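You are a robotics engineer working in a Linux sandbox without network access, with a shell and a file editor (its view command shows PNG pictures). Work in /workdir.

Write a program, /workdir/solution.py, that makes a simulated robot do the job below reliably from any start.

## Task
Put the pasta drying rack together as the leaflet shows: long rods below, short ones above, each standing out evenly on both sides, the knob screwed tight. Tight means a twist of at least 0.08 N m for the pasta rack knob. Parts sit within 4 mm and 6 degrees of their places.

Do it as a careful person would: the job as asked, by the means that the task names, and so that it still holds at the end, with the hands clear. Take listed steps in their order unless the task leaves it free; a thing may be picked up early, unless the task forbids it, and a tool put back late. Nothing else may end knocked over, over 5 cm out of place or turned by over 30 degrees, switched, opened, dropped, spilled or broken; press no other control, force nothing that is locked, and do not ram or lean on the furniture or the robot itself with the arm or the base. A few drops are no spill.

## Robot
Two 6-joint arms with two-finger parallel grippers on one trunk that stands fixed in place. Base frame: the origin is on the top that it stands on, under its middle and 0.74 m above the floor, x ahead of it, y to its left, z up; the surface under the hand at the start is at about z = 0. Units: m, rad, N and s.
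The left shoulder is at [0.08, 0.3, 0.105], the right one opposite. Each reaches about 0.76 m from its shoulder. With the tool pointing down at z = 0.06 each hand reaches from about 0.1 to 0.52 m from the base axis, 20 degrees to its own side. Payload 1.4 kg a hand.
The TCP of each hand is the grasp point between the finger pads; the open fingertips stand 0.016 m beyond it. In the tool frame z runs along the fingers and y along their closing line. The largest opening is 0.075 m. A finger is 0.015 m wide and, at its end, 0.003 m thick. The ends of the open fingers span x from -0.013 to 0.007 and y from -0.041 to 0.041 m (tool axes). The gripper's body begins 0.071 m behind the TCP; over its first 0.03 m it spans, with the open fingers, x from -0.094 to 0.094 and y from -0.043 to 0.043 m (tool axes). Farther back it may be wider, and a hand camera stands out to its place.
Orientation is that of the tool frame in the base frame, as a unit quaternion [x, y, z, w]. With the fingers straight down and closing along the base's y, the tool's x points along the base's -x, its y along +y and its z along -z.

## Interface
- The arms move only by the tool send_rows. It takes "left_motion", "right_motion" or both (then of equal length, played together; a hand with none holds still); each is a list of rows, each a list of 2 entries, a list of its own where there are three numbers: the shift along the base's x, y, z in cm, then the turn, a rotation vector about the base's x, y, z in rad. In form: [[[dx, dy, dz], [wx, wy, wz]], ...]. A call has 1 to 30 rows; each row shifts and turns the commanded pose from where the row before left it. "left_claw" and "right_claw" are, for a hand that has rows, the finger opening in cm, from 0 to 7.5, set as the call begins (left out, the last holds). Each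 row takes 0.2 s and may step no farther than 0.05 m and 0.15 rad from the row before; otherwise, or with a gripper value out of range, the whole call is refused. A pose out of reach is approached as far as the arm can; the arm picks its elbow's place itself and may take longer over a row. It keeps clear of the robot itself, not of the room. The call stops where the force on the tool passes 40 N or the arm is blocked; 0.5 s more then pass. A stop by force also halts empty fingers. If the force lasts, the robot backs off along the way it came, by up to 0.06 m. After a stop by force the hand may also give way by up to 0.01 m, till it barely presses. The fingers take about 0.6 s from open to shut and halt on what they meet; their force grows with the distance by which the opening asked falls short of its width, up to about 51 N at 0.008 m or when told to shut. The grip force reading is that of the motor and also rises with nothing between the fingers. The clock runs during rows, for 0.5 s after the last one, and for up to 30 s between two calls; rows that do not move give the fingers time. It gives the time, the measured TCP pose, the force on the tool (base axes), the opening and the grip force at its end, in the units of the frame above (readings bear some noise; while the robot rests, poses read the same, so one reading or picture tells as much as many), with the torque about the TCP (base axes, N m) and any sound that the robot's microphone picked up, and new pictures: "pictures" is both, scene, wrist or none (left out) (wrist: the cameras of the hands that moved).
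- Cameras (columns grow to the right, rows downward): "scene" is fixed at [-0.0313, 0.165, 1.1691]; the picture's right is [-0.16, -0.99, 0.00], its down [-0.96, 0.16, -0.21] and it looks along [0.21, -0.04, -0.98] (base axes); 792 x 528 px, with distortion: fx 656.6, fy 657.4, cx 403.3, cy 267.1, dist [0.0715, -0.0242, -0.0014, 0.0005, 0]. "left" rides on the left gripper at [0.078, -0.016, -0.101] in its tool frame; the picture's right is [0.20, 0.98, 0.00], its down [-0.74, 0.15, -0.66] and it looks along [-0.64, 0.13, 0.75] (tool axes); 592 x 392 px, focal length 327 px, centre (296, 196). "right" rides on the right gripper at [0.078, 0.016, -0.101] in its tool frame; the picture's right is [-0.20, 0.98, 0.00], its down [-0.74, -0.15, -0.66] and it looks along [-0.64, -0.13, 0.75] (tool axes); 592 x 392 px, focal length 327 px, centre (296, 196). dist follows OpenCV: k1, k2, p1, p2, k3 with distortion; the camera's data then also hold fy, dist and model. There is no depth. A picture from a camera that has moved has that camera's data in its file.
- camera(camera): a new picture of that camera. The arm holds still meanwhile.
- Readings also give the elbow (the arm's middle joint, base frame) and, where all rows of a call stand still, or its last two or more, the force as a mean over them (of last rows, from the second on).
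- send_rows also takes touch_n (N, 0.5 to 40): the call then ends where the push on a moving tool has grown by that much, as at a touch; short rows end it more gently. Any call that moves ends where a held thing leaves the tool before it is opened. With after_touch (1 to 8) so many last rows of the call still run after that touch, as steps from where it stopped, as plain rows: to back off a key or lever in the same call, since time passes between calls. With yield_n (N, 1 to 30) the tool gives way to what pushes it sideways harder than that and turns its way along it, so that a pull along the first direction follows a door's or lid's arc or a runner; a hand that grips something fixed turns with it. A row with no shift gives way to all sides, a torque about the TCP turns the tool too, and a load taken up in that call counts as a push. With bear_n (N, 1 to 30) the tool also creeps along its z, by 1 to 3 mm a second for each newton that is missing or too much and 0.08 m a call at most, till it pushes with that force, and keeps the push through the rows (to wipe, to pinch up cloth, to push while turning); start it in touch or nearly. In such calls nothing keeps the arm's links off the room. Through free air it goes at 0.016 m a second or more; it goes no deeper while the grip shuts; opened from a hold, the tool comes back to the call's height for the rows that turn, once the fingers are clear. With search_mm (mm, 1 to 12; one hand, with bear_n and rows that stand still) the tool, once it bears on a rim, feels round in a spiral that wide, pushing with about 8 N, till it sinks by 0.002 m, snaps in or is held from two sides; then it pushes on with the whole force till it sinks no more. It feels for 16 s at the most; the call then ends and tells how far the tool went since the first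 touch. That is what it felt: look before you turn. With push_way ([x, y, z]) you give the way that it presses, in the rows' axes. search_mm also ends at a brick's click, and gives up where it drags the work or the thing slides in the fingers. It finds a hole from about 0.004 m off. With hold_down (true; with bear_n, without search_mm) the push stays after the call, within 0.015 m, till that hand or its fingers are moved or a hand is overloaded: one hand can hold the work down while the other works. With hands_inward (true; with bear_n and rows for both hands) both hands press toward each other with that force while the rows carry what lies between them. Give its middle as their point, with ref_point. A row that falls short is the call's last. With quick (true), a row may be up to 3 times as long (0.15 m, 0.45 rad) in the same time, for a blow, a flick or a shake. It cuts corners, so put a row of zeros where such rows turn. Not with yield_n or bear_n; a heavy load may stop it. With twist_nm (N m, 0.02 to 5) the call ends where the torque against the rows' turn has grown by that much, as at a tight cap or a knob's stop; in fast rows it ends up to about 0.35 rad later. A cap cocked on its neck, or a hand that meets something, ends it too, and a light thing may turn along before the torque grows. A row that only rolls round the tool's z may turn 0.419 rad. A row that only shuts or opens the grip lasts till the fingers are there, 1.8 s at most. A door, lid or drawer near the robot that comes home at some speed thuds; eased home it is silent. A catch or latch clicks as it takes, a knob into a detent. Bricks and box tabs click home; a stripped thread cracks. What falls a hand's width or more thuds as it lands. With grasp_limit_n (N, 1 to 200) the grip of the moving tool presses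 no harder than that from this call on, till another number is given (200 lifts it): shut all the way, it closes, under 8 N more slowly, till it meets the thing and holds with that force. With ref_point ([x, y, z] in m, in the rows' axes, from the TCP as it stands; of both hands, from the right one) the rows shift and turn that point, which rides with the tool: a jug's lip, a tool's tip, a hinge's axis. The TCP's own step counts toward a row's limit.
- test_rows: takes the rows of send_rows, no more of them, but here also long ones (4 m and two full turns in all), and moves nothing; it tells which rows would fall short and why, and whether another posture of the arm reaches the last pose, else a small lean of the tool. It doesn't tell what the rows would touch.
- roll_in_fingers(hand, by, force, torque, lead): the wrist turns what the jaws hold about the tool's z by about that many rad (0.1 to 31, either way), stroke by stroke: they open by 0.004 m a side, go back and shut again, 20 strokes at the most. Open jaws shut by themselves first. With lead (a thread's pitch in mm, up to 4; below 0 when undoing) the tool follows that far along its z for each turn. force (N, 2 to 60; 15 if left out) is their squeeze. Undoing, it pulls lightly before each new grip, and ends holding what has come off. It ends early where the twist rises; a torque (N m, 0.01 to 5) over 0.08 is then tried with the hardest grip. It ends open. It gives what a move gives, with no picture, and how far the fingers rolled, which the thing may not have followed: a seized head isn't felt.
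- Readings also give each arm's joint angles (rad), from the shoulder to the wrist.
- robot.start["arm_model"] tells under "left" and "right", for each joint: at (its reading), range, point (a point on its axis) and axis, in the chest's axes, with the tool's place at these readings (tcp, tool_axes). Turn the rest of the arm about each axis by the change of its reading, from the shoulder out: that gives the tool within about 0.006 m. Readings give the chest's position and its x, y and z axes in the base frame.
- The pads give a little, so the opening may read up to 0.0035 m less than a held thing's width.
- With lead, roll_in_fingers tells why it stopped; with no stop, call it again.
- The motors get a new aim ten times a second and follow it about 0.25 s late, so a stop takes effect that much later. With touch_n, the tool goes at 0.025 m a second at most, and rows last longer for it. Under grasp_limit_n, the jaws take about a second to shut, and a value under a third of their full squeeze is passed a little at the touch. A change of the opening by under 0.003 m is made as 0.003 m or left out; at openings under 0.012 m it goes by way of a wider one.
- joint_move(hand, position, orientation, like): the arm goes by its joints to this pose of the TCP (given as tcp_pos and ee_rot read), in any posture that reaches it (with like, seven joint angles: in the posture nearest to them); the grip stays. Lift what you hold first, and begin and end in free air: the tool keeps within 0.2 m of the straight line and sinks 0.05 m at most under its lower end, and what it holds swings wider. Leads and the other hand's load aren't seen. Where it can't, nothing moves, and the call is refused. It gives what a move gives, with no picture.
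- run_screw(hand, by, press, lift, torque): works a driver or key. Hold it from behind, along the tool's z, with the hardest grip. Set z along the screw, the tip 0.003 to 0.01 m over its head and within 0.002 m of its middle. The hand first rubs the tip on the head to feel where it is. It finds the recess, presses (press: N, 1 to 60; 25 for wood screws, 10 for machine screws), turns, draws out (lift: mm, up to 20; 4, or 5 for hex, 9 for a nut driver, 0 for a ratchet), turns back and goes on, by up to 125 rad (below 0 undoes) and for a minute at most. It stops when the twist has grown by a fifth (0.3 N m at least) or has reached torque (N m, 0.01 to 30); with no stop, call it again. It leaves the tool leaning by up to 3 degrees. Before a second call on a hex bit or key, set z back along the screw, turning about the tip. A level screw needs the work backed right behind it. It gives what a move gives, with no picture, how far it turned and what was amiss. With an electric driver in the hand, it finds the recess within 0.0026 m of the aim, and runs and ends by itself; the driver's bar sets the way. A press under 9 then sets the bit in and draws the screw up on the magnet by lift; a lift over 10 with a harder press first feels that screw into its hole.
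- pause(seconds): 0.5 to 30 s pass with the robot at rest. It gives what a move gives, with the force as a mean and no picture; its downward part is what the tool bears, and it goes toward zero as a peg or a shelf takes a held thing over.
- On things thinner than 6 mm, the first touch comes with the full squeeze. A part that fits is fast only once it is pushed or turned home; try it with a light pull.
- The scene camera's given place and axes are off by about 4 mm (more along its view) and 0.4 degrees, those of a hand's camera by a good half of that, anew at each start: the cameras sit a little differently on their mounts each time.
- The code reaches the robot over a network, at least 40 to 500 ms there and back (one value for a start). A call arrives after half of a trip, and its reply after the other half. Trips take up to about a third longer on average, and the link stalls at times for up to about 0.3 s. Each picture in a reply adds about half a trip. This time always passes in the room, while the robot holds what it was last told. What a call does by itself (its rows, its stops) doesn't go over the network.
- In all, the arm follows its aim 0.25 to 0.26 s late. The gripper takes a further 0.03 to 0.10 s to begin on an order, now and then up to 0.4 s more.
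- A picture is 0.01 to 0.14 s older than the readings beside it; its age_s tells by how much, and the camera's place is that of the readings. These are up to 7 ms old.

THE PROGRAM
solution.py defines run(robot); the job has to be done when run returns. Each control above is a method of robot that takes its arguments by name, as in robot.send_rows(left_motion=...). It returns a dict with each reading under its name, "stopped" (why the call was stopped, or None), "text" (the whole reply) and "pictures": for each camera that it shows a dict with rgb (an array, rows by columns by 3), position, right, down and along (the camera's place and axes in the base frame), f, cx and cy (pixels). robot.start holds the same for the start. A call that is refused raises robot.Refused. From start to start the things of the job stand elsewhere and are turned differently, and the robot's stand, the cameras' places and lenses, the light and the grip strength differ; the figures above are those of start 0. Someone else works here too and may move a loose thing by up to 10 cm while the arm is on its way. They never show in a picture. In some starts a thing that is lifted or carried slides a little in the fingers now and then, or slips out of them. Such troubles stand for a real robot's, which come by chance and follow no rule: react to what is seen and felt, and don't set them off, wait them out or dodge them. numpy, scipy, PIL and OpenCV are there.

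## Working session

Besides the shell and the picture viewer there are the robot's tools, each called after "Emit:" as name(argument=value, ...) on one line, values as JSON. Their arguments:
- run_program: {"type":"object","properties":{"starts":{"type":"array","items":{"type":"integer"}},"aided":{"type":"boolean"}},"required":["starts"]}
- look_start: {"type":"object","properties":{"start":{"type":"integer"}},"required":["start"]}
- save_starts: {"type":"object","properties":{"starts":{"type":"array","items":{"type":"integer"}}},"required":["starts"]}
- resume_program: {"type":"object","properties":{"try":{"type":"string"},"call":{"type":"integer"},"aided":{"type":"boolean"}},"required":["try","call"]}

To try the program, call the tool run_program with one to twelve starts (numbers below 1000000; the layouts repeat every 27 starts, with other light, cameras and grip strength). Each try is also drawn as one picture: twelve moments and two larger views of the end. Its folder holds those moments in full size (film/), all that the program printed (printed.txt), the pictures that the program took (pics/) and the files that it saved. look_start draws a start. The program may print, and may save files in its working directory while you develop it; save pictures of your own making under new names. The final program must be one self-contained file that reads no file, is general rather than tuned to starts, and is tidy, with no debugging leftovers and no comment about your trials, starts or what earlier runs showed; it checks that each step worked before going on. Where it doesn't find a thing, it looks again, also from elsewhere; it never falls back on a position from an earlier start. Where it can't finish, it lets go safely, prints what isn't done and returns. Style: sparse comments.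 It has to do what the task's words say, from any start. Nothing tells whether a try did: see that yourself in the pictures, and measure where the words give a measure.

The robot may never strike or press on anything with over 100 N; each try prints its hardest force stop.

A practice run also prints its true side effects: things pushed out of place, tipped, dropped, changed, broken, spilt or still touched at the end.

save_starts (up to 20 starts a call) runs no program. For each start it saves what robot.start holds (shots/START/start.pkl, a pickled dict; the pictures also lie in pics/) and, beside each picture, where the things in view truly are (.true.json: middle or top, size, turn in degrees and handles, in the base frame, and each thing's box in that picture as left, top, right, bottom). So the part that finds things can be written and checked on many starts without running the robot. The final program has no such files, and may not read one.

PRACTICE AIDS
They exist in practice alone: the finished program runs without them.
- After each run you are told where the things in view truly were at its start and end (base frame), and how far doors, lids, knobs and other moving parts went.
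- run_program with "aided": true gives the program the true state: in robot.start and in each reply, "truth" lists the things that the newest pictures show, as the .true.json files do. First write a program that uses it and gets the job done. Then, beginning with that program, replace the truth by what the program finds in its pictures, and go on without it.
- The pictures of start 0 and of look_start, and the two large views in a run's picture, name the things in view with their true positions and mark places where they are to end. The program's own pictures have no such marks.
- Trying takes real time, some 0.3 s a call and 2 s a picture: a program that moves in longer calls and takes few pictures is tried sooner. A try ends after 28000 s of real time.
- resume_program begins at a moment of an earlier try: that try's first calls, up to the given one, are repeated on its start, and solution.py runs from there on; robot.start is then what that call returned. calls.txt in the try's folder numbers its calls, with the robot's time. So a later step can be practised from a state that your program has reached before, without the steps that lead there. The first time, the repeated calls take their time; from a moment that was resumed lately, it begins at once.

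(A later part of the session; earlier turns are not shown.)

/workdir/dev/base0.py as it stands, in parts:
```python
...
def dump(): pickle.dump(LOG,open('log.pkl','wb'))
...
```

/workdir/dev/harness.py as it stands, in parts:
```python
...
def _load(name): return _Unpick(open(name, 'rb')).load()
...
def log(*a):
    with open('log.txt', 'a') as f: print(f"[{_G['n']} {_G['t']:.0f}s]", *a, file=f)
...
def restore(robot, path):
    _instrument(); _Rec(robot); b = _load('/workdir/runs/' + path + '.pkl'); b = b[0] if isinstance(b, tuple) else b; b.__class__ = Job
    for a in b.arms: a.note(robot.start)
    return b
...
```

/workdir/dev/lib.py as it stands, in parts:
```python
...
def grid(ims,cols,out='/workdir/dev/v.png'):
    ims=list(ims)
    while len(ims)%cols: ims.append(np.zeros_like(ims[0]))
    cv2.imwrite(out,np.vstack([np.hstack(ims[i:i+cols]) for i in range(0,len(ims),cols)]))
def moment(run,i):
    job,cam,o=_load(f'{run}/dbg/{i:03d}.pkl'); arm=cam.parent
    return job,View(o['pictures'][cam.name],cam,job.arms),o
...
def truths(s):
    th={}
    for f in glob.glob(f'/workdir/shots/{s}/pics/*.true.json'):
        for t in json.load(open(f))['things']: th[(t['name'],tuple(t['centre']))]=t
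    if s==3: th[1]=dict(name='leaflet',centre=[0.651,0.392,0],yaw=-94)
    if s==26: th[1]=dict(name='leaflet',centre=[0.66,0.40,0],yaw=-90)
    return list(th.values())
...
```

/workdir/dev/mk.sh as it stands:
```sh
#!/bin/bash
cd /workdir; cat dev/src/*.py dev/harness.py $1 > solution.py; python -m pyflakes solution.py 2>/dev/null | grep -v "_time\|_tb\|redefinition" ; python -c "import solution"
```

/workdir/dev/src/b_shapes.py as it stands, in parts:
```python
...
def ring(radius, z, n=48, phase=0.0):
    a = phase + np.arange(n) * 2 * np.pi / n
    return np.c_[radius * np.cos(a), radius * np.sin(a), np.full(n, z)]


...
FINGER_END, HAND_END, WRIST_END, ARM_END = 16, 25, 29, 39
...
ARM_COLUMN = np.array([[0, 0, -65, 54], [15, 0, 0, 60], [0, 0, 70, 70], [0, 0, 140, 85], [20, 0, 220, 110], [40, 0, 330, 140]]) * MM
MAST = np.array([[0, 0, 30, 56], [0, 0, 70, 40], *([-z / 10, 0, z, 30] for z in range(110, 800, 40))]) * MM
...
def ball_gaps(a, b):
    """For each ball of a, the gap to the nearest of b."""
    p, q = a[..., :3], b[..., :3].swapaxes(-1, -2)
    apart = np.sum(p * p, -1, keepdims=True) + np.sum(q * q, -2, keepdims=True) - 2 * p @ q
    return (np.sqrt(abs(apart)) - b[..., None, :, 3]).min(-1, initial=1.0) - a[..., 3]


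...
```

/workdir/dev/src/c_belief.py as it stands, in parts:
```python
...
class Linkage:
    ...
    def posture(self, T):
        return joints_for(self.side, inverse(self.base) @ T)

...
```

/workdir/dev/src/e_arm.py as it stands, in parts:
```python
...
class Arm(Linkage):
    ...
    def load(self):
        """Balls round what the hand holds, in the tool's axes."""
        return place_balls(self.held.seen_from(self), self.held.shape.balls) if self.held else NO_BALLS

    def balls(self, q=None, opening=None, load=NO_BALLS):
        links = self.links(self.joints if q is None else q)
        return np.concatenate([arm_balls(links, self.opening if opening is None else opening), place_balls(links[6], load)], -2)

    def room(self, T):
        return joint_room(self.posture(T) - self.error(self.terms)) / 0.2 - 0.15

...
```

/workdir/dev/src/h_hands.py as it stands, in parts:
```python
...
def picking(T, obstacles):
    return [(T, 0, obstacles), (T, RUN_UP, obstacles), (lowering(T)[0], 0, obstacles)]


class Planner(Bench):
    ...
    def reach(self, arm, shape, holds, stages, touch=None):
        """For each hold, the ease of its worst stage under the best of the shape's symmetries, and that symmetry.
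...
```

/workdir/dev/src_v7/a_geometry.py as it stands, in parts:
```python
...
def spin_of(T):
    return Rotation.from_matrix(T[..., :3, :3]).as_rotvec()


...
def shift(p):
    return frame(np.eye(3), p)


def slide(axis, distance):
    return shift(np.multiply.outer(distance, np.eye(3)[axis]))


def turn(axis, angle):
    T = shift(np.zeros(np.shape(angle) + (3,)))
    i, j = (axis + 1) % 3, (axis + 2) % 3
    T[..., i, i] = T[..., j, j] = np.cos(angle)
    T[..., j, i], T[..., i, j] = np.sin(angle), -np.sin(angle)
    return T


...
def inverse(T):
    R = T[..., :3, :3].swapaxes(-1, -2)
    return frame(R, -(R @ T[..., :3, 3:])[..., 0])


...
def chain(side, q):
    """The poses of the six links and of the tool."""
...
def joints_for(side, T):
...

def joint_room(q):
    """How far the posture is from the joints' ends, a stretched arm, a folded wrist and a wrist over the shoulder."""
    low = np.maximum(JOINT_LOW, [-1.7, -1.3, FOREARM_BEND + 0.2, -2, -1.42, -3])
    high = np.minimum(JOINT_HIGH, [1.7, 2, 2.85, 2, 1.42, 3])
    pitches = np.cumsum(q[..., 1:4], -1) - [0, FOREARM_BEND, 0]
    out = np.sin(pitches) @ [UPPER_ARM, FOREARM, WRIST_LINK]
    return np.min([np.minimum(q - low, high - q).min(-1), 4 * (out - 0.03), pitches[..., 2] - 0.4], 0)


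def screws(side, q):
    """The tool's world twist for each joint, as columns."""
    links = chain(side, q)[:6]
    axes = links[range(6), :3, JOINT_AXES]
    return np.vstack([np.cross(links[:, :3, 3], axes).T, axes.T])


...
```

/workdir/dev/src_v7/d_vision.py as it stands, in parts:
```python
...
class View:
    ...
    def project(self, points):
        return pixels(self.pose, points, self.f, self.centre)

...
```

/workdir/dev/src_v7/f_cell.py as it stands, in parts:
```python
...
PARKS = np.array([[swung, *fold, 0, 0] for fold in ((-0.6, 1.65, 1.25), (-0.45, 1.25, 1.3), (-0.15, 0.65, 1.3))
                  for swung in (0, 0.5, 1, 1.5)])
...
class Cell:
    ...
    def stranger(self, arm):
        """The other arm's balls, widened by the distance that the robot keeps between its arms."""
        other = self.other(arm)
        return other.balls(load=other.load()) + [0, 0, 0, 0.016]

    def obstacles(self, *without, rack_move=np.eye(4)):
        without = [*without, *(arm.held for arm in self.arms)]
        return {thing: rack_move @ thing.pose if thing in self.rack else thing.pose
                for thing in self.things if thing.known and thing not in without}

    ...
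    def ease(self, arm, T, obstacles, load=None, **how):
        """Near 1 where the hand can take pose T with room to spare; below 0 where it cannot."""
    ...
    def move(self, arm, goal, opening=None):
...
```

```bash
cd /workdir; cat dev/src/g_survey.py; cat dev/dry.py; nproc
```

```text
# ---------------------------------------------------------------- finding the parts

TABLE = lattice(np.arange(0, 0.72, 0.006), np.arange(-0.8, 0.8, 0.006), [0])


def from_above(sight, _):
    return 2 * ramp(sight[:, 2], 0.8, 0.3)


class Bench(Cell):
    """The cell with the rack's parts, and how to find them."""

    def __init__(self, robot):
        super().__init__(robot)
        self.foot, self.post, self.knob = self.add('foot', Foot()), self.add('post', Post()), self.add('knob', Knob())
        long, short = Rod(LONG), Rod(SHORT)
        self.rods = [self.add('long rod', long) for _ in range(4)] + [self.add('short rod', short) for _ in range(3)]
        self.rests = [self.add('long rods', Rest(LONG, 4)), self.add('short rods', Rest(SHORT, 3))]
        self.leaflet = self.add('leaflet', Leaflet())
        self.rack, self.unsure, self.set_back = [self.foot], {self.post, self.knob}, []

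    def survey(self):
        scenes = [self.picture()]
        for arm in self.arms:
            if self.foot.known or arm.pose[2, 3] > 0.2:
                self.park(arm)
            else:
                arm.glide(shift([-0.08, 0, 0.03]) @ arm.pose, 1)
                arm.drive(np.linspace(arm.joints, PARKS[0], 20))
        scenes.append(self.picture())
        self.find(self.foot, scenes[:], 0.25 * EX, 0.45, least=0.4)
        views = scenes + [view for arm in self.arms for view in self.study_rack(5, arm)[-2:]]
        self.track(self.picture(), self.foot)
        for view in scenes:
            view.pose = self.scene_camera.pose
        middle = self.foot.pose[:3, 3]
        self.find(self.leaflet, views, middle + [0.25, 0.25, 0], least=0.62)
        for rest, rods, side in zip(self.rests, (self.rods[:4], self.rods[4:]), (1, -1)):
            self.find(rest, views, middle + 0.3 * side * EY)
            for rod, T in zip(rods, rest.pose @ rest.shape.seats):
                rod.put(T, level_doubt(T, rod.shape, [2, 2, 0.3], [0.1, 0.1, 0.4]), rest)
        self.find(self.post, views, middle + [0.2, -0.25, 0])
        self.find(self.knob, views, middle - 0.35 * EY)
        self.widen_bounds()

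    def widen_bounds(self):
        """The table is free as far out as things lie on it, and a little beyond."""
        spots = np.vstack([carry(thing.pose, thing.shape.solids[0]) for thing in self.things])
        self.bounds[0, 1:] = min(self.bounds[0, 1], -0.55, spots[:, 1].min() - 0.15), -1
        self.bounds[1, :2] = 0.72, max(self.bounds[1, 1], spots[:, 1].max() + 0.05)

    def find(self, thing, views, near, within=0.8, least=0.5):
        """Scans the views for the thing, and adds views of the likeliest unseen places until it shows."""
        shape = thing.shape
        family = self.rack if thing is self.foot else [other for other in self.things if thing in (other, other.parent)]
        if shape.colour != 'wood':
            family += self.rests
        places = TABLE[norm((TABLE - near)[:, :2], axis=1) < within]
        hope = np.exp(-norm(places - near, axis=1) / 0.25)
        for _ in range(10):
            for view in views:
                view.blank([other for other in self.things if other.known and other not in family])
            T, score = scan_table(views, shape, places)
            if score > least:
                return thing.put(T, level_doubt(T, shape, [10, 10, 0.2], [0.05, 0.05, 3]))
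            seen = sum(sample(view.free, view.project(places)[0]) * (1 if view.camera.parent else 0.3) for view in views)
            hint = 3 * (norm((places - carry(T, shape.middle))[:, :2], axis=1) < 0.02) if score > 0.3 else 0
            spot = places[np.argmax(hope * (1 + hint) / (seen + 0.3))]
            hope *= ramp(norm(places - spot, axis=1), -0.01, 0.2)
            views.append(self.look_at(spot + lathe([(0.06, 0), (0.15, 0)], 8), (0.3, 0.7), from_above))
        raise Setback(f'the {thing.name} cannot be found')

    def search(self, thing, **how):
        """Finds a thing that is not where it was."""
        near, views = carry(thing.pose, thing.shape.middle) * [1, 1, 0], [self.picture()]
        for arm in self.arms:
            if not arm.busy:
                self.park(arm)
        self.find(thing, views + [self.picture()], near, **how)

    def study_rack(self, count, arm=None):
        """Fits the rack, and with it the arms' errors, to so many unlike views; gives them."""
        views, postures = [], []

        def dislike(sight, q):
            slant = from_above(sight, q) if len(self.rack) == 1 else 2 * abs(sight[:, 2] - 0.5)
            return slant + sum(1.6 * np.exp(-norm(q - p, axis=1)) for p in postures)

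        for _ in range(count + 4):
            near = len(views) > 1
            profile = [(0.02, FOOT_HEIGHT), (0.06 if near else 0.1, FOOT_HEIGHT)] + [(0.02, 0.12), (0.02, 0.22)] * (len(self.rack) > 1)
            view = self.look_at(carry(self.foot.pose, lathe(profile, 8)), (0.18 if near else 0.25, 0.55), dislike, arm)
            postures.append(view.camera.parent.joints)
            if self.track_rack(view).keys() & {self.foot, self.post}:
                views.append(view)
            else:
                self.search(self.foot, within=0.3, least=0.4)
            if len(views) == count:
                self.unsure.discard(self.foot)
                return views
        raise Setback('the foot is not where it was seen')

    def track_rack(self, view):
        """Fits the rack to the view, however it has been turned; gives the matches."""
        for thing in self.rack[1:]:
            thing.loosen(spread([0.1, 0.1, 0.3], 0.5) if thing in self.rods else spread([0.05, 0.05, 0], 0.15))  # play
        before, foot = self.belief.state, self.foot
        if not self.track(view, *self.rack[:2]):
            foot.loosen(spread([25, 25, 0], 0))
            pushed = self.belief.state
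            if self.track(view, *self.rack[:2]):
                before = pushed
        rods, scores = [rod for rod in self.rods if rod in self.rack], []
        for _ in range(60):
            holes = Match(view, self.rack[:2][-1], self.rack, 2).share(HOLE_RIM)
            scores.append(holes + sum(rate([view], rod.shape, rod.pose) for rod in rods))
            foot.displace(turn(Z, 3 * DEG))

        def attempt(steps):
            self.belief.state = before
            if steps:
                foot.displace(turn(Z, 3 * DEG * ((steps + 42) % 60 - 42)))
                foot.loosen(spread([3, 3, 0], [0, 0, 6]))
            seen = self.track(view, *self.rack)
            return sum(match.share() + match.share(HOLE_RIM) + match.ends() / 2 for match in seen.values()), seen, self.belief.state

        guesses = {0, np.argmax(scores) * (max(scores) > 1.1 * scores[0] + 0.05)}
        _, matches, self.belief.state = max(map(attempt, guesses), key=lambda guess: guess[0])
        view.pose = view.camera.pose
        return matches

    def lose(self, thing, T=None):
        """Takes it that the thing lies somewhere near T, or else that it has fallen, most likely straight down."""
        fallen = slide(Z, REST_HEIGHT - carry(thing.pose, thing.shape.middle)[2]) @ thing.pose
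        thing.put(fallen if T is None else T, spread(10, 3))
        self.unsure.add(thing)

    def locate(self, thing):
        if thing not in self.unsure:
            return
        if thing is self.foot:
            self.study_rack(2)
        elif not self.study(thing):
            self.search(thing)
            if not self.study(thing):
                raise Setback(f'it is not clear how the {thing.name} lies')
        self.unsure.discard(thing)

    def study(self, thing):
        """Looks at a loose part from unlike sides until two views agree on how it lies."""
        shape, sights, seen = thing.shape, [], False
        for _ in range(5):
            points = carry(thing.pose, np.vstack(shape.balls[:, None, :3] + 0.015 * np.vstack([np.eye(3), -np.eye(3)])))
            view = self.look_round(points, EZ, 0.6 if thing is self.knob else 0.8, sights, (0.16, 0.45))
            before = self.belief.state

            def merit(T):
                self.belief.state = before
                if T is not None:
                    thing.put(T, level_doubt(T, shape, [12, 12, 8], 4))
                match = self.track(view, thing).get(thing)
                if not match:
                    return 0
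                return match.share(OUTLINE) + match.share(HOLE_RIM) + rate([view], shape, thing.pose) + 0.06 * (T is None)

            best = max([None] * seen + shape.lookalikes(thing.pose), key=merit)
            if merit(best):
                if best is None:
                    thing.ground()
                    return True
                seen = True
            elif not seen:
                break
        return False


exec(open('/workdir/dev/lib.py').read())
Arm.FRICTION=Arm.LOAD_FRICTION=Arm.DROOP=np.zeros(6); Arm.STIFFNESS=np.ones(6)*1e9
EV=[]
def send(s,aims,opening=None):
    s.take_reading(joints_for(s.side,aims[-1])); s.aim=aims[-1]; _G['t']+=0.2*len(aims)+0.8
    if opening is not None:
        s.opening=opening
        if opening==0:
            t=min([t for t in s.cell.things if isinstance(t.shape,Shape)],key=lambda t:t.shape.distance(carry(inverse(t.pose)@s.pose,0.006*EZ))); s.opening=t.shape.width
Arm.send=send; Arm.learn=lambda *a:None
class V:
    def __init__(s,c): s.camera=c; s.pose=c.pose
def picture(s,arm=None): _G['pic']+=1; return V(arm.camera if arm else s.scene_camera)
Cell.picture=picture
Cell.track=lambda s,v,*t,**k:{x:1 for x in t}
class M: ends=lambda s:1
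_leave=Job.leave
def leave(s,j,p,d): _leave(s,j,p@slide(Z,0.005*(isinstance(j.thing.shape,Rod) and s.dice.random()<0.3)),d)
Job.leave=leave
Bench.track_rack=lambda s,v:{x:M() for x in s.rack}
def study(s,t): t.loosen(spread(5,3)); t.ground(); return True
Bench.study=study
Thing.doubt_from=lambda *a:np.zeros(3)
def tighten(s,plan):
    EV.append(f'orbit{gap(plan.way[0],plan.way[-1])[1]/DEG:.0f}{plan.arm.name[0]}'); s.park(s.other(plan.arm)); s.take(s.knob,plan); s.release(plan.arm)
Job.tighten=tighten
_lift,_guide,_lay=Hands.lift,Hands.guide,Hands.lay_down
def lift(s,t,p): EV.append(f'{t.name[0]}{p.arm.name[0].upper()}{p.score*100:.0f}'); _lift(s,t,p)
def guide(s,t,p,**k): g=gap(p.way[0],p.way[-1]); EV.append(f'<{t.name[0]} {g[0]*100:.0f}cm {g[1]/DEG:.0f}>'); _guide(s,t,p,**k); short(s,t,p)
def short(s,t,p):
    if t is s.foot:
        w=(p.way[-1]-p.way[0])[:3,3]; t.put(shift(-w*0.012/max(norm(w),0.03))@t.pose@turn(Z,-spin_of(inverse(p.way[0])@p.way[-1])[2].clip(-15*DEG,15*DEG)),spread(1,0.3))
def lay(s,a,T): EV.append('LAY'); _lay(s,a,T)
Hands.lift,Hands.guide,Hands.lay_down=lift,guide,lay
if os.environ.get('TRACE'):
    exec(open('/workdir/dev/x10.py').read()); LOG=[]; log=lambda *a:LOG.append(a); _trace()
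for n in map(int,sys.argv[1:]):
    b=layout(n); EV.clear(); t0=time.time(); _G['t']=_G['pic']=0
    b.post.displace(turn(Z,int(os.environ.get('ROLL',0))*np.pi/4))
    def att(f,*a):
        for k in range(int(os.environ.get("TRIES",1))):
            try:
                if k: b.recover()
                return f(*a)
            except Setback as e:
                if not k: _save(f'/tmp/fail{n}.pkl',b)
                EV.append(f'!!{e} @{[f.name for f in _tb.extract_tb(e.__traceback__)[-3:]]}!!')
        raise Setback
    try:
        att(b.fit_post)
        for i in range(7): att(b.fit_rod,i)
        att(b.fit_knob); att(b.even_rods); b.stand_clear()
    except Setback: EV.append('FAILED')
    print(n,' '.join(EV),f"| sim {_G['t']:.0f} pics {_G['pic']} cpu {time.time()-t0:.0f}",flush=True)
2
```

```bash
cd /workdir; cat > dev/t80.py <<'E'
exec(open('/workdir/dev/lib.py').read())
b=_load('runs/040_start134/ck_fit_rod6.pkl'); k=b.knob
print('knob starts')
pts=[]
for s in range(27):
    t=[t for t in truths(s) if t['name'].endswith('knob')][0]; pts.append(t['centre'][:2])
print(sorted([(round(x,2),round(y,2)) for x,y in pts]))
ob=b.obstacles(k)
ys=np.arange(0.16,-0.46,-0.02)
for name,o in (('free',{}),('rack',ob)):
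  print(name,'     ',' '.join(f'{y*100:3.0f}' for y in ys))
  for x in np.arange(0.2,-0.05,-0.02):
    row=[]
    for y in ys:
        T=shift([x,y,0]); e=[b.reach(a,k.shape,k.shape.holds,picking(T,o))[0].max() for a in b.arms]
        row.append('  .' if max(e)<=0 else f"{'LR'[int(np.argmax(e))]}{min(max(e)*100,99):02.0f}")
    print(f'x {x*100:4.0f}    ',' '.join(row))
E
time python dev/t80.py
```

```text
knob starts
[(0.08, -0.11), (0.18, -0.18), (0.19, -0.26), (0.2, -0.56), (0.2, -0.45), (0.24, -0.28), (0.26, -0.4), (0.26, -0.21), (0.29, -0.43), (0.29, -0.34), (0.3, -0.41), (0.3, -0.39), (0.33, -0.4), (0.34, -0.57), (0.35, -0.49), (0.36, -0.49), (0.37, -0.37), (0.38, -0.46), (0.44, -0.46), (0.46, -0.13), (0.48, 0.05), (0.52, -0.31), (0.53, -0.03), (0.57, -0.39), (0.59, 0.11), (0.63, -0.25), (0.65, -0.46)]
free        16  14  12  10   8   6   4   2   0  -2  -4  -6  -8 -10 -12 -14 -16 -18 -20 -22 -24 -26 -28 -30 -32 -34 -36 -38 -40 -42 -44
x   20     L69 L69 L69 L69 R69 R69 L69 L69 R69 R69 R69 R69 R69 R69 L69 R69 R69 R69 R69 R69 R69 R67 R58 R57 R58 R65 R67 R69 R69 R69 R69
x   18     L69 L69 L69 L69 R69 R69 L69 L69 L69 L69 L69 R69 R69 R69 R69 R69 R69 R69 R69 R61 R50 R36 R26 R21 R27 R26 R47 R55 R69 R69 R69
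x   16     L69 L69 L69 L69 L69 R69 L69 L69 L69 R69 L69 R69 R69 R69 R69 R69 R69 R69 R55 R46 R10   .   .   .   .   . R03 R28 R50 R60 R69
x   14     L61 L69 L69 L69 L69 L69 R69 R69 L69 R69 L69 R69 R69 R69 R69 R69 R64 L53 L21   .   .   .   .   .   .   .   .   . R14 R34 R55
x   12     R46 L67 R69 L69 L69 R69 R69 R69 L67 R69 L69 R69 R69 L69 R69 R67 L46 R05   .   .   .   .   .   .   .   .   .   .   .   . R19
x   10     R17 R59 R69 L69 R69 L64 L64 L64 L63 R64 R64 R64 R69 L69 L69 L59 L17   .   .   .   .   .   .   .   .   .   .   .   .   .   .
x    8       . R47 L65 R64 L64 L58 L35 L17 R11 R17 R35 R58 R64 L64 R65 L47   .   .   .   .   .   .   .   .   .   .   .   .   .   .   .
x    6       . L20 L44 R46 L53 L23   .   .   .   .   . R23 R53 R46 R44 R20   .   .   .   .   .   .   .   .   .   .   .   .   .   .   .
x    4       .   . L22 L29 L04   .   .   .   .   .   .   . R04 R29 R22   .   .   .   .   .   .   .   .   .   .   .   .   .   .   .   .
x    2       .   . L11 L06   .   .   .   .   .   .   .   .   . R06 R11   .   .   .   .   .   .   .   .   .   .   .   .   .   .   .   .
x    0       . R05 L20   .   .   .   .   .   .   .   .   .   .   . R18 L02   .   .   .   .   .   .   .   .   .   .   .   .   .   .   .
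x   -2       . R03 L08   .   .   .   .   .   .   .   .   .   .   . R08 L03   .   .   .   .   .   .   .   .   .   .   .   .   .   .   .
x   -4       . L13 L02   .   .   .   .   .   .   .   .   .   .   . R01 R13   .   .   .   .   .   .   .   .   .   .   .   .   .   .   .
rack        16  14  12  10   8   6   4   2   0  -2  -4  -6  -8 -10 -12 -14 -16 -18 -20 -22 -24 -26 -28 -30 -32 -34 -36 -38 -40 -42 -44
x   20     L44 L41 L64 R59 L63 R60 R60 R69 R69 R65 L69 L65 R69 R69 R69 R69 R69 R69 R69 R69 R69 R67 R58 R57 R58 R65 R67 R69 R69 R69 R69
x   18     L69 L63 L64 L64 L67 L69 L62 R60 R69 R60 L60 L69 R69 R69 R69 R69 R69 R69 R69 R61 R50 R34 R26 R21 R27 R26 R47 R55 R69 R69 R69
x   16     L68 L69 L69 L69 L66 L60 R60 L60 R69 R69 R69 R69 R69 R69 R69 R69 R69 R69 R55 R46 R10   .   .   .   .   . R03 R28 R50 R60 R69
x   14     R59 L68 L67 L63 L60 L60 R60 L60 R69 R69 R69 R69 R69 R69 R69 R69 R64 L53 L18   .   .   .   .   .   .   .   .   . R14 R34 R55
x   12     R45 R59 L63 L61 L61 R60 L62 R61 R67 R69 L69 R69 R69 L69 R69 R67 L40 R05   .   .   .   .   .   .   .   .   .   .   .   . R19
x   10     R17 R59 L69 R67 L64 L59 L48 L48 R40 R55 R59 R64 R69 L69 L69 L59 L17   .   .   .   .   .   .   .   .   .   .   .   .   .   .
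x    8       . R47 L65 R63 R53 L50 L31 L17 L11 R17 R35 R58 R64 L64 R65 L47   .   .   .   .   .   .   .   .   .   .   .   .   .   .   .
x    6       . L20 L44 R45 L53 L23   .   .   .   .   . R23 R53 R46 R44 R20   .   .   .   .   .   .   .   .   .   .   .   .   .   .   .
x    4       .   . L22 L29 L04   .   .   .   .   .   .   . R04 R29 R22   .   .   .   .   .   .   .   .   .   .   .   .   .   .   .   .
x    2       .   . L11 L06   .   .   .   .   .   .   .   .   . R06 R11   .   .   .   .   .   .   .   .   .   .   .   .   .   .   .   .
x    0       . R05 L20   .   .   .   .   .   .   .   .   .   .   . R18 L02   .   .   .   .   .   .   .   .   .   .   .   .   .   .   .
x   -2       . R03 L08   .   .   .   .   .   .   .   .   .   .   . R08 L03   .   .   .   .   .   .   .   .   .   .   .   .   .   .   .
x   -4       . L13 L02   .   .   .   .   .   .   .   .   .   .   . R01 R13   .   .   .   .   .   .   .   .   .   .   .   .   .   .   .
real	0m17.205s
user	0m15.778s
sys	0m1.179s
```

```bash
cd /workdir; for r in runs/0{2,3,4}*; do n=$(grep -c "not where it was seen" $r/printed.txt 2>/dev/null); [ "$n" != "0" ] && echo $r $(grep "not where it was seen" $r/printed.txt | sed 's/ is not.*//' | tr '\n' ','); done 2>/dev/null; ls -d runs/0{2,3,4}* | wc -l; python - <<'E'
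import pickle
s=pickle.load(open('/workdir/shots/0/start.pkl','rb'))
for j in s['arm_model']['right']['joints'] if isinstance(s['arm_model']['right'],dict) and 'joints' in s['arm_model']['right'] else [s['arm_model']['right']]: print(j)
E
```

```text
runs/026_start7 the foot,
runs/027_start14 the long rod,the long rod,
runs/027_start23 the short rod,the short rod,Not done (the short rod,
runs/027_start3 the rack,
runs/029_start19 the rack,
runs/029_start6 the foot,
runs/029_start9 the rack,the short rod,the short rod,the short rod,Not done (the short rod,
runs/032_start61 the knob,
runs/032_start64 the knob,
runs/036_start125 the long rod,
runs/040_start116 the knob,
runs/040_start134 the knob,
112
{'at': [0.00785, 0.45047, 0.0, 1.26676, 1.45368, 1.56032, 0.01117], 'range': [[-2.58309, 3.01942], [-1.53589, 2.05949], [0.0, 0.0], [0.03491, 3.05433], [-1.53589, 1.53589], [0.03491, 3.10669], [-2.05949, 2.05949]], 'point': [[0.06, -0.3, -0.0409], [0.08, -0.2998, 0.0], [0.08, -0.2998, 0.0], [0.1949, -0.2989, 0.2377], [0.4461, -0.2969, 0.2613], [0.4834, -0.2967, 0.1862], [0.4429, -0.2966, 0.152]], 'axis': [[0.0, 0.0, 1.0], [-0.0079, 1.0, 0.0], [0.0, 0.0, 0.0], [-0.0079, 1.0, 0.0], [-0.0079, 1.0, 0.0], [-0.9995, -0.0079, 0.0293], [-0.0294, 0.0102, -0.9995]], 'slides': [False, False, False, False, False, False, False], 'tcp': [0.395, -0.2951, 0.0224], 'tool_axes': [[-0.9996, 0.0033, 0.0294], [0.0036, 0.9999, 0.0101], [-0.0294, 0.0102, -0.9995]]}
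```

```bash
cd /workdir; cat > dev/t81.py <<'E'
exec(open('/workdir/dev/lib.py').read())
b=_load('runs/040_start134/ck_fit_rod6.pkl'); k=b.knob
ys=np.arange(0.0,-0.52,-0.02)
def show(name):
  print(f'{name:10s}',' '.join(f'{y*100:3.0f}' for y in ys))
  for x in np.arange(0.18,-0.03,-0.02):
    row=[]
    for y in ys:
        T=shift([x,y,0]); e=[b.reach(a,k.shape,k.shape.holds,picking(T,{}))[0].max() for a in b.arms]
        row.append('  .' if max(e)<=0 else f"{'LR'[int(np.argmax(e))]}{min(max(e)*100,99):02.0f}")
    print(f'x {x*100:4.0f}    ',' '.join(row))
src=open('dev/src/a_geometry.py').read(); i=src.index('def joint_room'); j=src.index('def screws')
old=joint_room
exec(src[i:j].replace('1.7','2.2')); show('j1 2.2')
C=ARM_COLUMN; ARM_COLUMN=C[:2]; show('+column')
joint_room=old; show('only col')
E
time python dev/t81.py
```

```text
j1 2.2       0  -2  -4  -6  -8 -10 -12 -14 -16 -18 -20 -22 -24 -26 -28 -30 -32 -34 -36 -38 -40 -42 -44 -46 -48 -50
x   18     L69 R69 L69 R69 R69 R69 R69 R69 R69 R69 R69 R61 R50 R36 R26 R21 R27 R26 R47 R55 R69 R69 R69 R69 R69 R64
x   16     R69 R69 R69 R69 L69 R69 R69 R69 R69 R69 R55 R46 R10   .   .   .   .   . R03 R28 R50 R60 R69 R69 R69 R64
x   14     L69 L69 R69 R69 L69 R69 R69 R69 R64 L53 L21   .   .   .   .   .   .   .   .   . R14 R34 R55 R69 R69 R64
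x   12     L67 R69 R69 L69 L69 L69 R69 R67 L46 R05   .   .   .   .   .   .   .   .   .   .   .   . R19 R34 R59 R64
x   10     R63 R64 R64 R64 R69 L69 R69 L59 L17   .   .   .   .   .   .   .   .   .   .   .   .   .   . R00 R27 R57
x    8     R11 R17 R35 R58 R64 L64 R65 L47   .   .   .   .   .   .   .   .   .   .   .   .   .   .   .   . R22 R45
x    6       .   .   . R23 R53 R46 R44 R20   .   .   .   .   .   .   .   .   .   .   .   .   .   .   .   .   . R30
x    4       .   .   .   . R04 R29 R22   .   .   .   .   .   .   .   .   .   .   .   .   .   .   .   .   .   . R24
x    2       .   .   .   .   . R06 R11 R02   .   .   .   .   .   .   .   .   .   .   .   .   .   .   . R02 R14 R43
x    0       .   .   .   .   .   . R37 R22 R11   .   .   .   .   .   .   .   .   .   .   .   .   . R08 R19 R28 R01
x   -2       .   .   .   .   . R05 R15 R27 R14   .   .   .   .   .   .   .   .   .   .   .   .   . R14 R39 R09   .
+column      0  -2  -4  -6  -8 -10 -12 -14 -16 -18 -20 -22 -24 -26 -28 -30 -32 -34 -36 -38 -40 -42 -44 -46 -48 -50
x   18     L69 R69 L69 R69 R69 R69 R69 R69 R69 R69 R69 R61 R50 R36 R26 R21 R27 R26 R47 R55 R69 R69 R69 R69 R69 R64
x   16     R69 R69 R69 R69 L69 R69 R69 R69 R69 R69 R55 R46 L12 L11   .   .   .   . R03 R28 R50 R60 R69 R69 R69 R64
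x   14     L69 L69 R69 R69 L69 R69 R69 R69 R64 L53 L27   .   .   .   .   .   .   .   .   . R14 R34 R55 R69 R69 R64
x   12     L67 R69 R69 L69 L69 L69 R69 R67 L46 L05   .   .   .   .   .   .   .   .   .   .   .   . R19 R34 R59 R64
x   10     R63 R64 R64 R64 R69 L69 R69 L59 L17   .   .   .   .   .   .   .   .   .   .   .   .   .   . R00 R27 R57
x    8     R11 R17 R35 R58 R64 L64 R65 L47   .   .   .   .   .   .   .   .   .   .   .   .   .   .   .   . R22 R45
x    6       .   .   . R23 R53 R46 R44 R20   .   .   .   .   .   .   .   .   .   .   .   .   .   .   .   .   . R30
x    4       .   .   .   . R04 L29 R22   .   .   .   .   .   .   .   .   .   .   .   .   .   .   .   .   .   . R24
x    2       .   .   .   .   . R06 L11 R02   .   .   .   .   .   .   .   .   .   .   .   .   .   .   . R02 R14 R43
x    0       .   .   .   .   .   . R37 R22 R11   .   .   .   .   .   .   .   .   .   .   .   .   . R08 R19 R28 R01
x   -2       .   .   .   .   . R05 R15 R27 R14   .   .   .   .   .   .   .   .   .   .   .   .   . R14 R39 R09   .
only col     0  -2  -4  -6  -8 -10 -12 -14 -16 -18 -20 -22 -24 -26 -28 -30 -32 -34 -36 -38 -40 -42 -44 -46 -48 -50
x   18     L69 R69 L69 R69 R69 R69 R69 R69 R69 R69 R69 R61 R50 R36 R26 R21 R27 R26 R47 R55 R69 R69 R69 R69 R69 R64
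x   16     R69 R69 R69 R69 L69 R69 R69 R69 R69 R69 R55 R46 L12 L11   .   .   .   . R03 R28 R50 R60 R69 R69 R69 R64
x   14     L69 L69 R69 R69 L69 R69 R69 R69 R64 L53 L27   .   .   .   .   .   .   .   .   . R14 R34 R55 R69 R69 R64
x   12     L67 R69 R69 L69 L69 L69 R69 R67 L46 L05   .   .   .   .   .   .   .   .   .   .   .   . R19 R34 R59 R64
x   10     R63 R64 R64 R64 R69 L69 R69 L59 L17   .   .   .   .   .   .   .   .   .   .   .   .   .   . R00 R27 R57
x    8     R11 R17 R35 R58 R64 L64 R65 L47   .   .   .   .   .   .   .   .   .   .   .   .   .   .   .   . R22 R45
x    6       .   .   . R23 R53 R46 R44 R20   .   .   .   .   .   .   .   .   .   .   .   .   .   .   .   .   . R30
x    4       .   .   .   . R04 L29 R22   .   .   .   .   .   .   .   .   .   .   .   .   .   .   .   .   .   . R24
x    2       .   .   .   .   . R06 L11   .   .   .   .   .   .   .   .   .   .   .   .   .   .   .   .   .   . R20
x    0       .   .   .   .   .   . R18 L02   .   .   .   .   .   .   .   .   .   .   .   .   .   .   .   . R13   .
x   -2       .   .   .   .   .   . R08 L03   .   .   .   .   .   .   .   .   .   .   .   .   .   .   .   .   .   .
real	0m11.074s
user	0m9.921s
sys	0m1.084s
```

```bash
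cd /workdir; ls dev | tr '\n' ' '; grep -n "^BODY" dev/src*/b_shapes.py; grep -l "test_rows" dev/*.py; grep -h "out of reach\|itself\|own body" runs/*/log.txt | sed 's/^\[[^]]*\]//' | cut -c1-200 | sort | uniq -c | sort -rn | head -20
```

```text
L.sh at.py base0.py dry.py errfit.py errfit2.py footfeat.py harness.py lib.py lint.py m0.png m1.png m2.png m3.png m4.png meas.pkl mk.sh mont.py moves.py ov.py sb.sh show.py slips.py solution_036.py span.py src src_v0 src_v1 src_v2 src_v3 src_v4 src_v5 src_v6 src_v7 sub.py survey.py t1.py t10.py t11.py t12.py t13.py t14.py t15.py t16.py t17.py t18.py t19.py t2.py t20.py t21.py t22.py t23.py t24.py t25.py t26.py t27.py t28.py t29.py t3.py t30.py t31.py t32.py t33.py t34.py t35.py t36.py t37.py t38.py t39.py t4.py t40.py t41.py t42.py t43.py t44.py t45.py t46.py t47.py t48.py t49.py t5.py t50.py t51.py t52.py t53.py t54.py t6.py t60.py t61.py t62.py t63.py t64.py t65.py t66.py t67.py t68.py t69.py t7.py t70.py t71.py t72.py t73.py t74.py t75.py t76.py t77.py t78.py t79.py t8.py t80.py t81.py t9.py v.png viewlog.py x1.py x10.py x11.py x12.py x2.py x20.py x3.py x4.py x5.py x6.py x7.py x8.py x9.py dev/src/b_shapes.py:253:BODY = np.vstack([MAST, lattice([60], [-370, -230, 230, 370], [30], [53]) * MM])
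dev/src_v3/b_shapes.py:232:BODY = np.vstack([MAST, lattice([60], [-370, -230, 230, 370], [30], [53]) * MM])
dev/src_v4/b_shapes.py:233:BODY = np.vstack([MAST, lattice([60], [-370, -230, 230, 370], [30], [53]) * MM])
dev/src_v5/b_shapes.py:239:BODY = np.vstack([MAST, lattice([60], [-370, -230, 230, 370], [30], [53]) * MM])
dev/src_v6/b_shapes.py:239:BODY = np.vstack([MAST, lattice([60], [-370, -230, 230, 370], [30], [53]) * MM])
dev/src_v7/b_shapes.py:239:BODY = np.vstack([MAST, lattice([60], [-370, -230, 230, 370], [30], [53]) * MM])
      4  SETBACK the right arm stopped: out of reach @ look_round/look_at/move/travel/drive/send 
      2  SETBACK the left arm stopped: out of reach @ release/glide/follow/drive/send 
      1  SETBACK the right arm stopped: out of reach @ study_rack/look_at/move/travel/drive/send 
      1  SETBACK the right arm stopped: out of reach @ park/<genexpr>/travel/drive/send 
      1  SETBACK the right arm stopped: out of reach @ measure/look_round/look_at/move/drive/send 
      1  SETBACK the right arm stopped: out of reach @ lay_down/glide/follow/drive/send 
      1  SETBACK the right arm stopped: out of reach @ grasp/take/glide/follow/drive/send 
      1  SETBACK the left arm stopped: out of reach @ locate/study_rack/look_at/move/drive/send 
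      1  SETBACK the left arm stopped: out of reach @ lay_down/glide/follow/drive/send 
      1  SETBACK the left arm stopped: out of reach @ attempt/fit_post/glide/follow/drive/send 
      1    !! {'right hand out of reach, approached as far as the arm can': 'row 4 (row 4: the arm would meet the other arm; short by 0.014 m and 0.052 rad)'}
      1    !! {'right hand out of reach, approached as far as the arm can': 'row 3 (row 3: the arm would meet the other arm; short by 0.004 m and 0.0 rad)'}
      1    !! {'right hand out of reach, approached as far as the arm can': 'row 27 (row 27: the arm would meet the other arm; short by 0.004 m and 0.087 rad)'}
      1    !! {'right hand out of reach, approached as far as the arm can': 'row 2 (row 2: the arm would meet the other arm; short by 0.01 m and 0.017 rad)'}
      1    !! {'right hand out of reach, approached as far as the arm can': 'row 15 (row 15: the arm would meet the other arm; short by 0.005 m and 0.017 rad)'}
      1    !! {'right hand out of reach, approached as far as the arm can': 'row 13 (row 13: the arm would meet the other arm; short by 0.007 m and 0.017 rad)'}
      1    !! {'right hand out of reach, approached as far as the arm can': 'row 1 (row 1: the arm would meet the other arm; short by 0.021 m and 0.035 rad)'}
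      1    !! {'right hand out of reach, approached as far as the arm can': 'row 1 (row 1: the arm would meet the other arm; short by 0.01 m and 0.035 rad)'}
      1    !! {'right hand out of reach, approached as far as the arm can': "row 5 (row 5: the arm would meet the robot's body; short by 0.006 m and 0.0 rad)"}
      1    !! {'left hand out of reach, approached as far as the arm can': 'row 18 (row 18: the arm would meet the other arm; short by 0.015 m and 0.07 rad)'}
```

```bash
cd /workdir; python - <<'E'
exec(open('/workdir/dev/lib.py').read())
ims=[]
for i in (136,138,139,140,141,142,143,144,145):
    try:
        job,v,o=moment('runs/040_start134',i)
    except Exception as e: print(i,e); continue
    im=v.rgb.clip(0,255).astype(np.uint8)[:,:,::-1].copy()
    uv=v.project(np.vstack([ring(0.053,0.02,40)+[0.06,-0.23,0]]))[0]
    for u in uv: cv2.circle(im,tuple(int(x) for x in u.clip(-1e4,1e4)),1,(0,255,0),-1)
    ims.append(cv2.resize(im,(592,392))); print(i,v.camera.name,o['time_s'] if 'time_s' in o else '')
grid(ims,3)
E
```

```text
136 left 
138 left 
139 left 
140 left 
141 left 
142 left 
143 left 
144 left 
145 right 
```

```bash
cd /workdir; grep -B8 "meet the robot's body" runs/*/log.txt | grep -v " fit " | cut -c1-260 | head -60
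```

```text
runs/027_start14/log.txt-[483 1215s] lay_down left [ 226.8 -261.5    0.     0.     0.   -38.3]
runs/027_start14/log.txt-[483 1215s] park right
runs/027_start14/log.txt-[484 1221s]   !! {'stops so far': '1, the hardest at 44 N'}
runs/027_start14/log.txt-[485 1226s]   !! {'stops so far': '1, the hardest at 44 N'}
runs/027_start14/log.txt:[487 1228s]   !! {'left hand out of reach, approached as far as the arm can': "row 5 (row 5: the arm would meet the robot's body; short by 0.008 m and 0.0 rad)", 'stops so far': '1, the hardest at 44 N'}
--
runs/027_start8/log.txt-      TRUTH foot(340,-49,15 y-20 t0) post(340,-49,144 y-20 t0) lrod(339,-49,112 y25 t54) lrod(340,-49,166 y-66 t54) lrod(340,-50,139 y-110 t54) srod(340,-49,247 y-110 t54) srod(339,-49,220 y-155 t54) srod(340,-49,193 y-20 t54) knob(340,
runs/027_start8/log.txt-[489 1211s] recover 
runs/027_start8/log.txt-[491 1213s] lay_down right [135.8 227.8   0.    0.    0.   52. ]
runs/027_start8/log.txt-[491 1213s] park left
runs/027_start8/log.txt:[495 1226s]   !! {'right hand out of reach, approached as far as the arm can': "row 5 (row 5: the arm would meet the robot's body; short by 0.006 m and 0.0 rad)"}
--
runs/030_start28/log.txt-[100 301s] glance done False progress [-7.   0.8] doubt [0.32 0.39 0.26]
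runs/030_start28/log.txt-[101 305s] settle done progress [-4.4  0.2] doubt [0.51 0.78 0.44]
runs/030_start28/log.txt-[103 308s] glance done True progress [9.  0.3] doubt [0.68 0.58 0.3 ]
runs/030_start28/log.txt:[105 313s]   !! {'left hand out of reach, approached as far as the arm can': "row 4 (row 4: the arm would meet the robot's body; short by 0.009 m and 0.035 rad)"}
runs/030_start28/log.txt-[105 313s] SETBACK the left arm stopped: out of reach @ attempt/fit_post/glide/follow/drive/send 
runs/030_start28/log.txt-      TRUTH foot(251,153,15 y148 t0) post(254,152,144 y-32 t1) knob(291,-343,16 y-105 t0)
runs/030_start28/log.txt-[105 313s] leave progress [25.5  8.1] doubt [0.92 1.15 0.68]
runs/030_start28/log.txt-[105 313s] release left
runs/030_start28/log.txt:[107 316s]   !! {'left hand out of reach, approached as far as the arm can': "row 1 (row 1: the arm would meet the robot's body; short by 0.035 m and 0.14 rad)"}
```

View /workdir/dev/v.png

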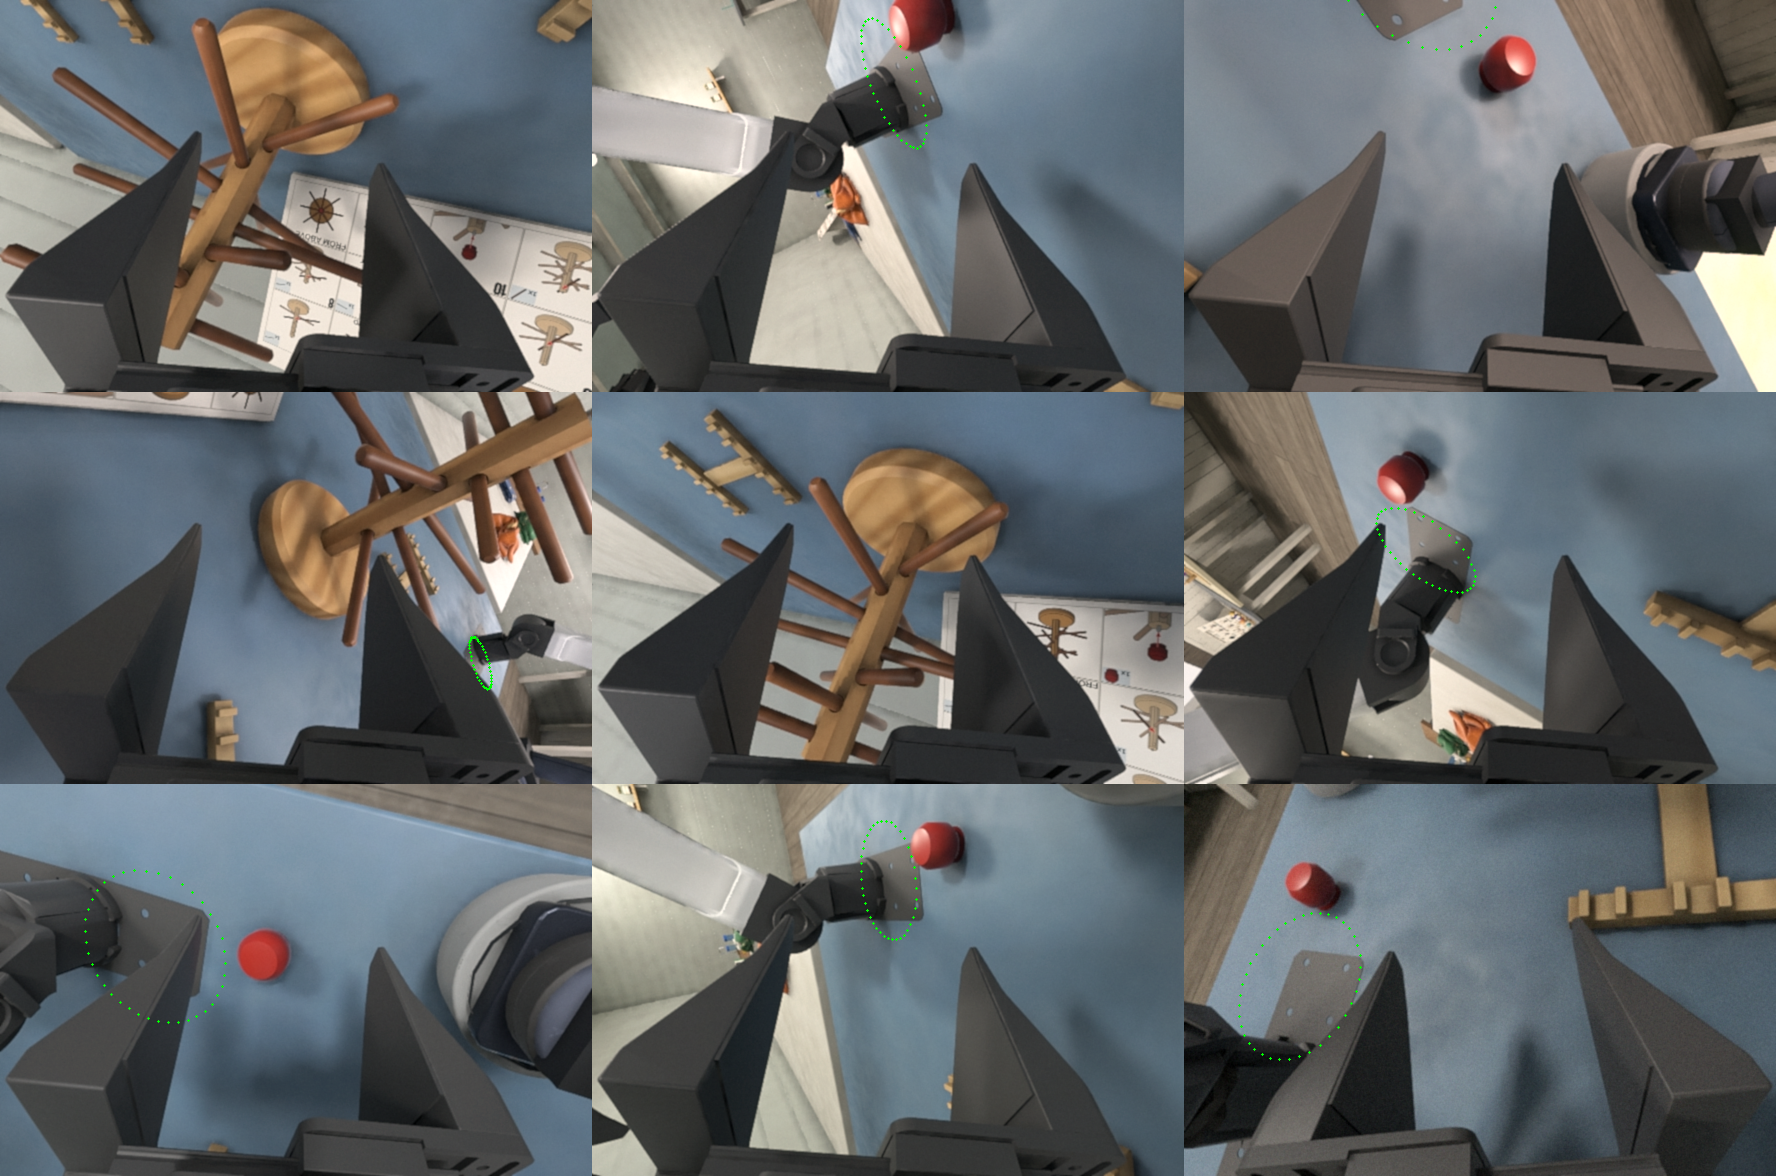

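```bash
cd /workdir; tail -3 runs/040_start134/calls.txt | cut -c1-200; cat > dev/x13.py <<'E'
def run(robot):
    global BODY
    try:
        b = restore(robot, '040_start134/ck_stand_clear'); k = b.knob.shape; rng = np.random.default_rng(1); out = []
        for arm in b.arms:
            other = b.other(arm); b.move(other, PARKS[1] * [other.side, 1, 1, 1, 1, 1])
            Ts = shift([0.2, -0.1, 0.1]) @ np.concatenate(k.symmetries[:, None] @ k.holds)
            q = arm.posture(Ts); e = b.ease(arm, Ts, b.obstacles()) - 0.3 * abs(q[:, 5]) - 0.3 * abs(q[:, 4])
            b.move(arm, q[e.argmax()], opening=0.058)
            full, BODY = BODY, MAST; n = 60000
            P = shift(rng.uniform((-0.02, -0.5, 0), (0.24, -0.08, 0.0), (n, 3)) + np.outer(rng.random(n) < 0.3, [0, 0, 0.04]))
            T = P @ turn(Z, rng.uniform(0, 7, n)) @ k.holds[rng.integers(len(k.holds), size=n)]
            ok = (b.ease(arm, T, {}, touch=(), strangers=b.stranger(arm)) > 0) & (arm.room(T @ slide(Z, -0.055)) > 0); BODY = full
            T = T[ok]; g = ball_gaps(arm.balls(arm.posture(T))[:, :ARM_END - 2], BODY[-4:]).min(1)
            T = T[g < 0.025][:260]; log(arm.name, len(T))
            for Tk in T:
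                qs = np.vstack([np.linspace(arm.read, joints_for(arm.side, slide(Z, 0.03) @ Tk @ slide(Z, -0.055)), 4)[1:], joints_for(arm.side, Tk)])
                A = [arm.aim, *chain(arm.side, qs)[6]]
                rows = [[((y - x)[:3, 3] * 100).tolist(), spin_of(y @ inverse(x)).tolist()] for x, y in zip(A, A[1:])]
                try: r = robot.test_rows(**{arm.name + '_motion': rows})['text']
                except robot.Refused as e: r = 'REFUSED ' + str(e)
                out.append((arm.side, Tk, r))
            _pk.dump(out, open('probe.pkl', 'wb'))
    except Exception: log(_tb.format_exc()); print(_tb.format_exc()[-300:])
E
dev/mk.sh dev/x13.py
```

```text
468 1492.5 s camera
469 1508.6 s send_rows
470 1514.0 s send_rows
```

Emit:
resume_program(try="040_start134", call=470, aided=true)

```text
start 134: the program ran to its end; ended at 1691 s after 524 calls; force stops 0; side effects: none; picture: runs/041_start134/film.png
truly, at the start (base frame, m): pasta rack foot middle [0.375, 0.159, 0.015], turned -101.0 degrees; pasta rack post middle [0.437, -0.094, 0.017], turned -122.0 degrees; long drying rod middle [0.176, 0.491, 0.018], turned -113.0 degrees; long drying rod middle [0.219, 0.473, 0.018], turned -113.0 degrees; long drying rod middle [0.261, 0.455, 0.018], turned -113.0 degrees; long drying rod middle [0.303, 0.436, 0.018], turned -113.0 degrees; short drying rod middle [0.243, -0.092, 0.018], turned -84.0 degrees; short drying rod middle [0.289, -0.087, 0.018], turned -84.0 degrees; short drying rod middle [0.335, -0.083, 0.018], turned -84.0 degrees; pasta rack knob middle [0.081, -0.114, 0.016], turned 64.0 degrees; long rod rest middle [0.24, 0.464, 0.009], turned -113.0 degrees; short rod rest middle [0.289, -0.087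, 0.009], turned -84.0 degrees
truly, at the end (base frame, m): pasta rack foot middle [0.377, 0.153, 0.015], turned -53.0 degrees; pasta rack post middle [0.377, 0.153, 0.144], turned 127.0 degrees; long drying rod middle [0.377, 0.152, 0.139], turned 37.0 degrees; long drying rod middle [0.377, 0.153, 0.166], turned -98.0 degrees; long drying rod middle [0.376, 0.152, 0.112], turned 172.0 degrees; long drying rod middle [0.377, 0.153, 0.085], turned 128.0 degrees; short drying rod middle [0.377, 0.153, 0.22], turned 172.0 degrees; short drying rod middle [0.377, 0.152, 0.193], turned -53.0 degrees; pasta rack knob middle [0.038, -0.152, 0.016], turned 63.0 degrees; short rod rest middle [0.289, -0.087, 0.009], turned -82.0 degrees; long rod rest middle [0.24, 0.464, 0.009], turned -113.0 degrees
```

```bash
cd /workdir; cat runs/041_start134/log.txt | cut -c1-300; python - <<'E'
import pickle,re,collections
o=pickle.load(open('runs/041_start134/probe.pkl','rb'))
c=collections.Counter((s,re.sub(r'\d+\.\d+','#',r)[:330]) for s,T,r in o)
for k,v in c.most_common(14): print(v,k)
E
```

```text
[2 1523s] left 260
[4 1612s] right 260
197 (1, 'every row is in reach')
166 (-1, 'every row is in reach')
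25 (1, "left hand would fall short: row 4 (row 4: the arm would meet the robot's body; short by # m and # rad; no clear posture reaches the last pose from here)")
18 (-1, "right hand would fall short: row 4 (row 4: the arm would meet the robot's body; short by # m and # rad; no clear posture reaches the last pose from here; it does with the tool turned by [-#, #, #] rad about the base axes)")
17 (1, "left hand would fall short: row 4 (row 4: the arm would meet the robot's body; short by # m and # rad; no clear posture reaches the last pose from here; it does with the tool turned by [-#, -#, #] rad about the base axes)")
14 (-1, "right hand would fall short: row 4 (row 4: the arm would meet the robot's body; short by # m and # rad; no clear posture reaches the last pose from here; it does with the tool turned by [#, #, #] rad about the base axes)")
13 (-1, "right hand would fall short: row 4 (row 4: the arm would meet the robot's body; short by # m and # rad; another posture of the arm reaches the last pose)")
9 (-1, "right hand would fall short: row 4 (row 4: the arm would meet the robot's body; short by # m and # rad; no clear posture reaches the last pose from here; it does with the tool turned by [-#, #, -#] rad about the base axes)")
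7 (-1, "right hand would fall short: row 4 (row 4: the arm would meet the robot's body; short by # m and # rad; no clear posture reaches the last pose from here; it does with the tool turned by [-#, -#, -#] rad about the base axes)")
7 (-1, "right hand would fall short: row 4 (row 4: the arm would meet the robot's body; short by # m and # rad; no clear posture reaches the last pose from here)")
6 (1, 'left hand would fall short: row 3 (row 3: joint 4 at its end (1 is at the shoulder); short by # m and # rad; another posture of the arm reaches the last pose)')
6 (1, "left hand would fall short: row 4 (row 4: the arm would meet the robot's body; short by # m and # rad; no clear posture reaches the last pose from here; it does with the tool turned by [-#, #, -#] rad about the base axes)")
6 (-1, "right hand would fall short: row 4 (row 4: the arm would meet the robot's body; short by # m and # rad; no clear posture reaches the last pose from here; it does with the tool turned by [-#, -#, #] rad about the base axes)")
6 (-1, 'right hand would fall short: row 3 (row 3: joint 4 at its end (1 is at the shoulder); short by # m and # rad; another posture of the arm reaches the last pose)')
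```

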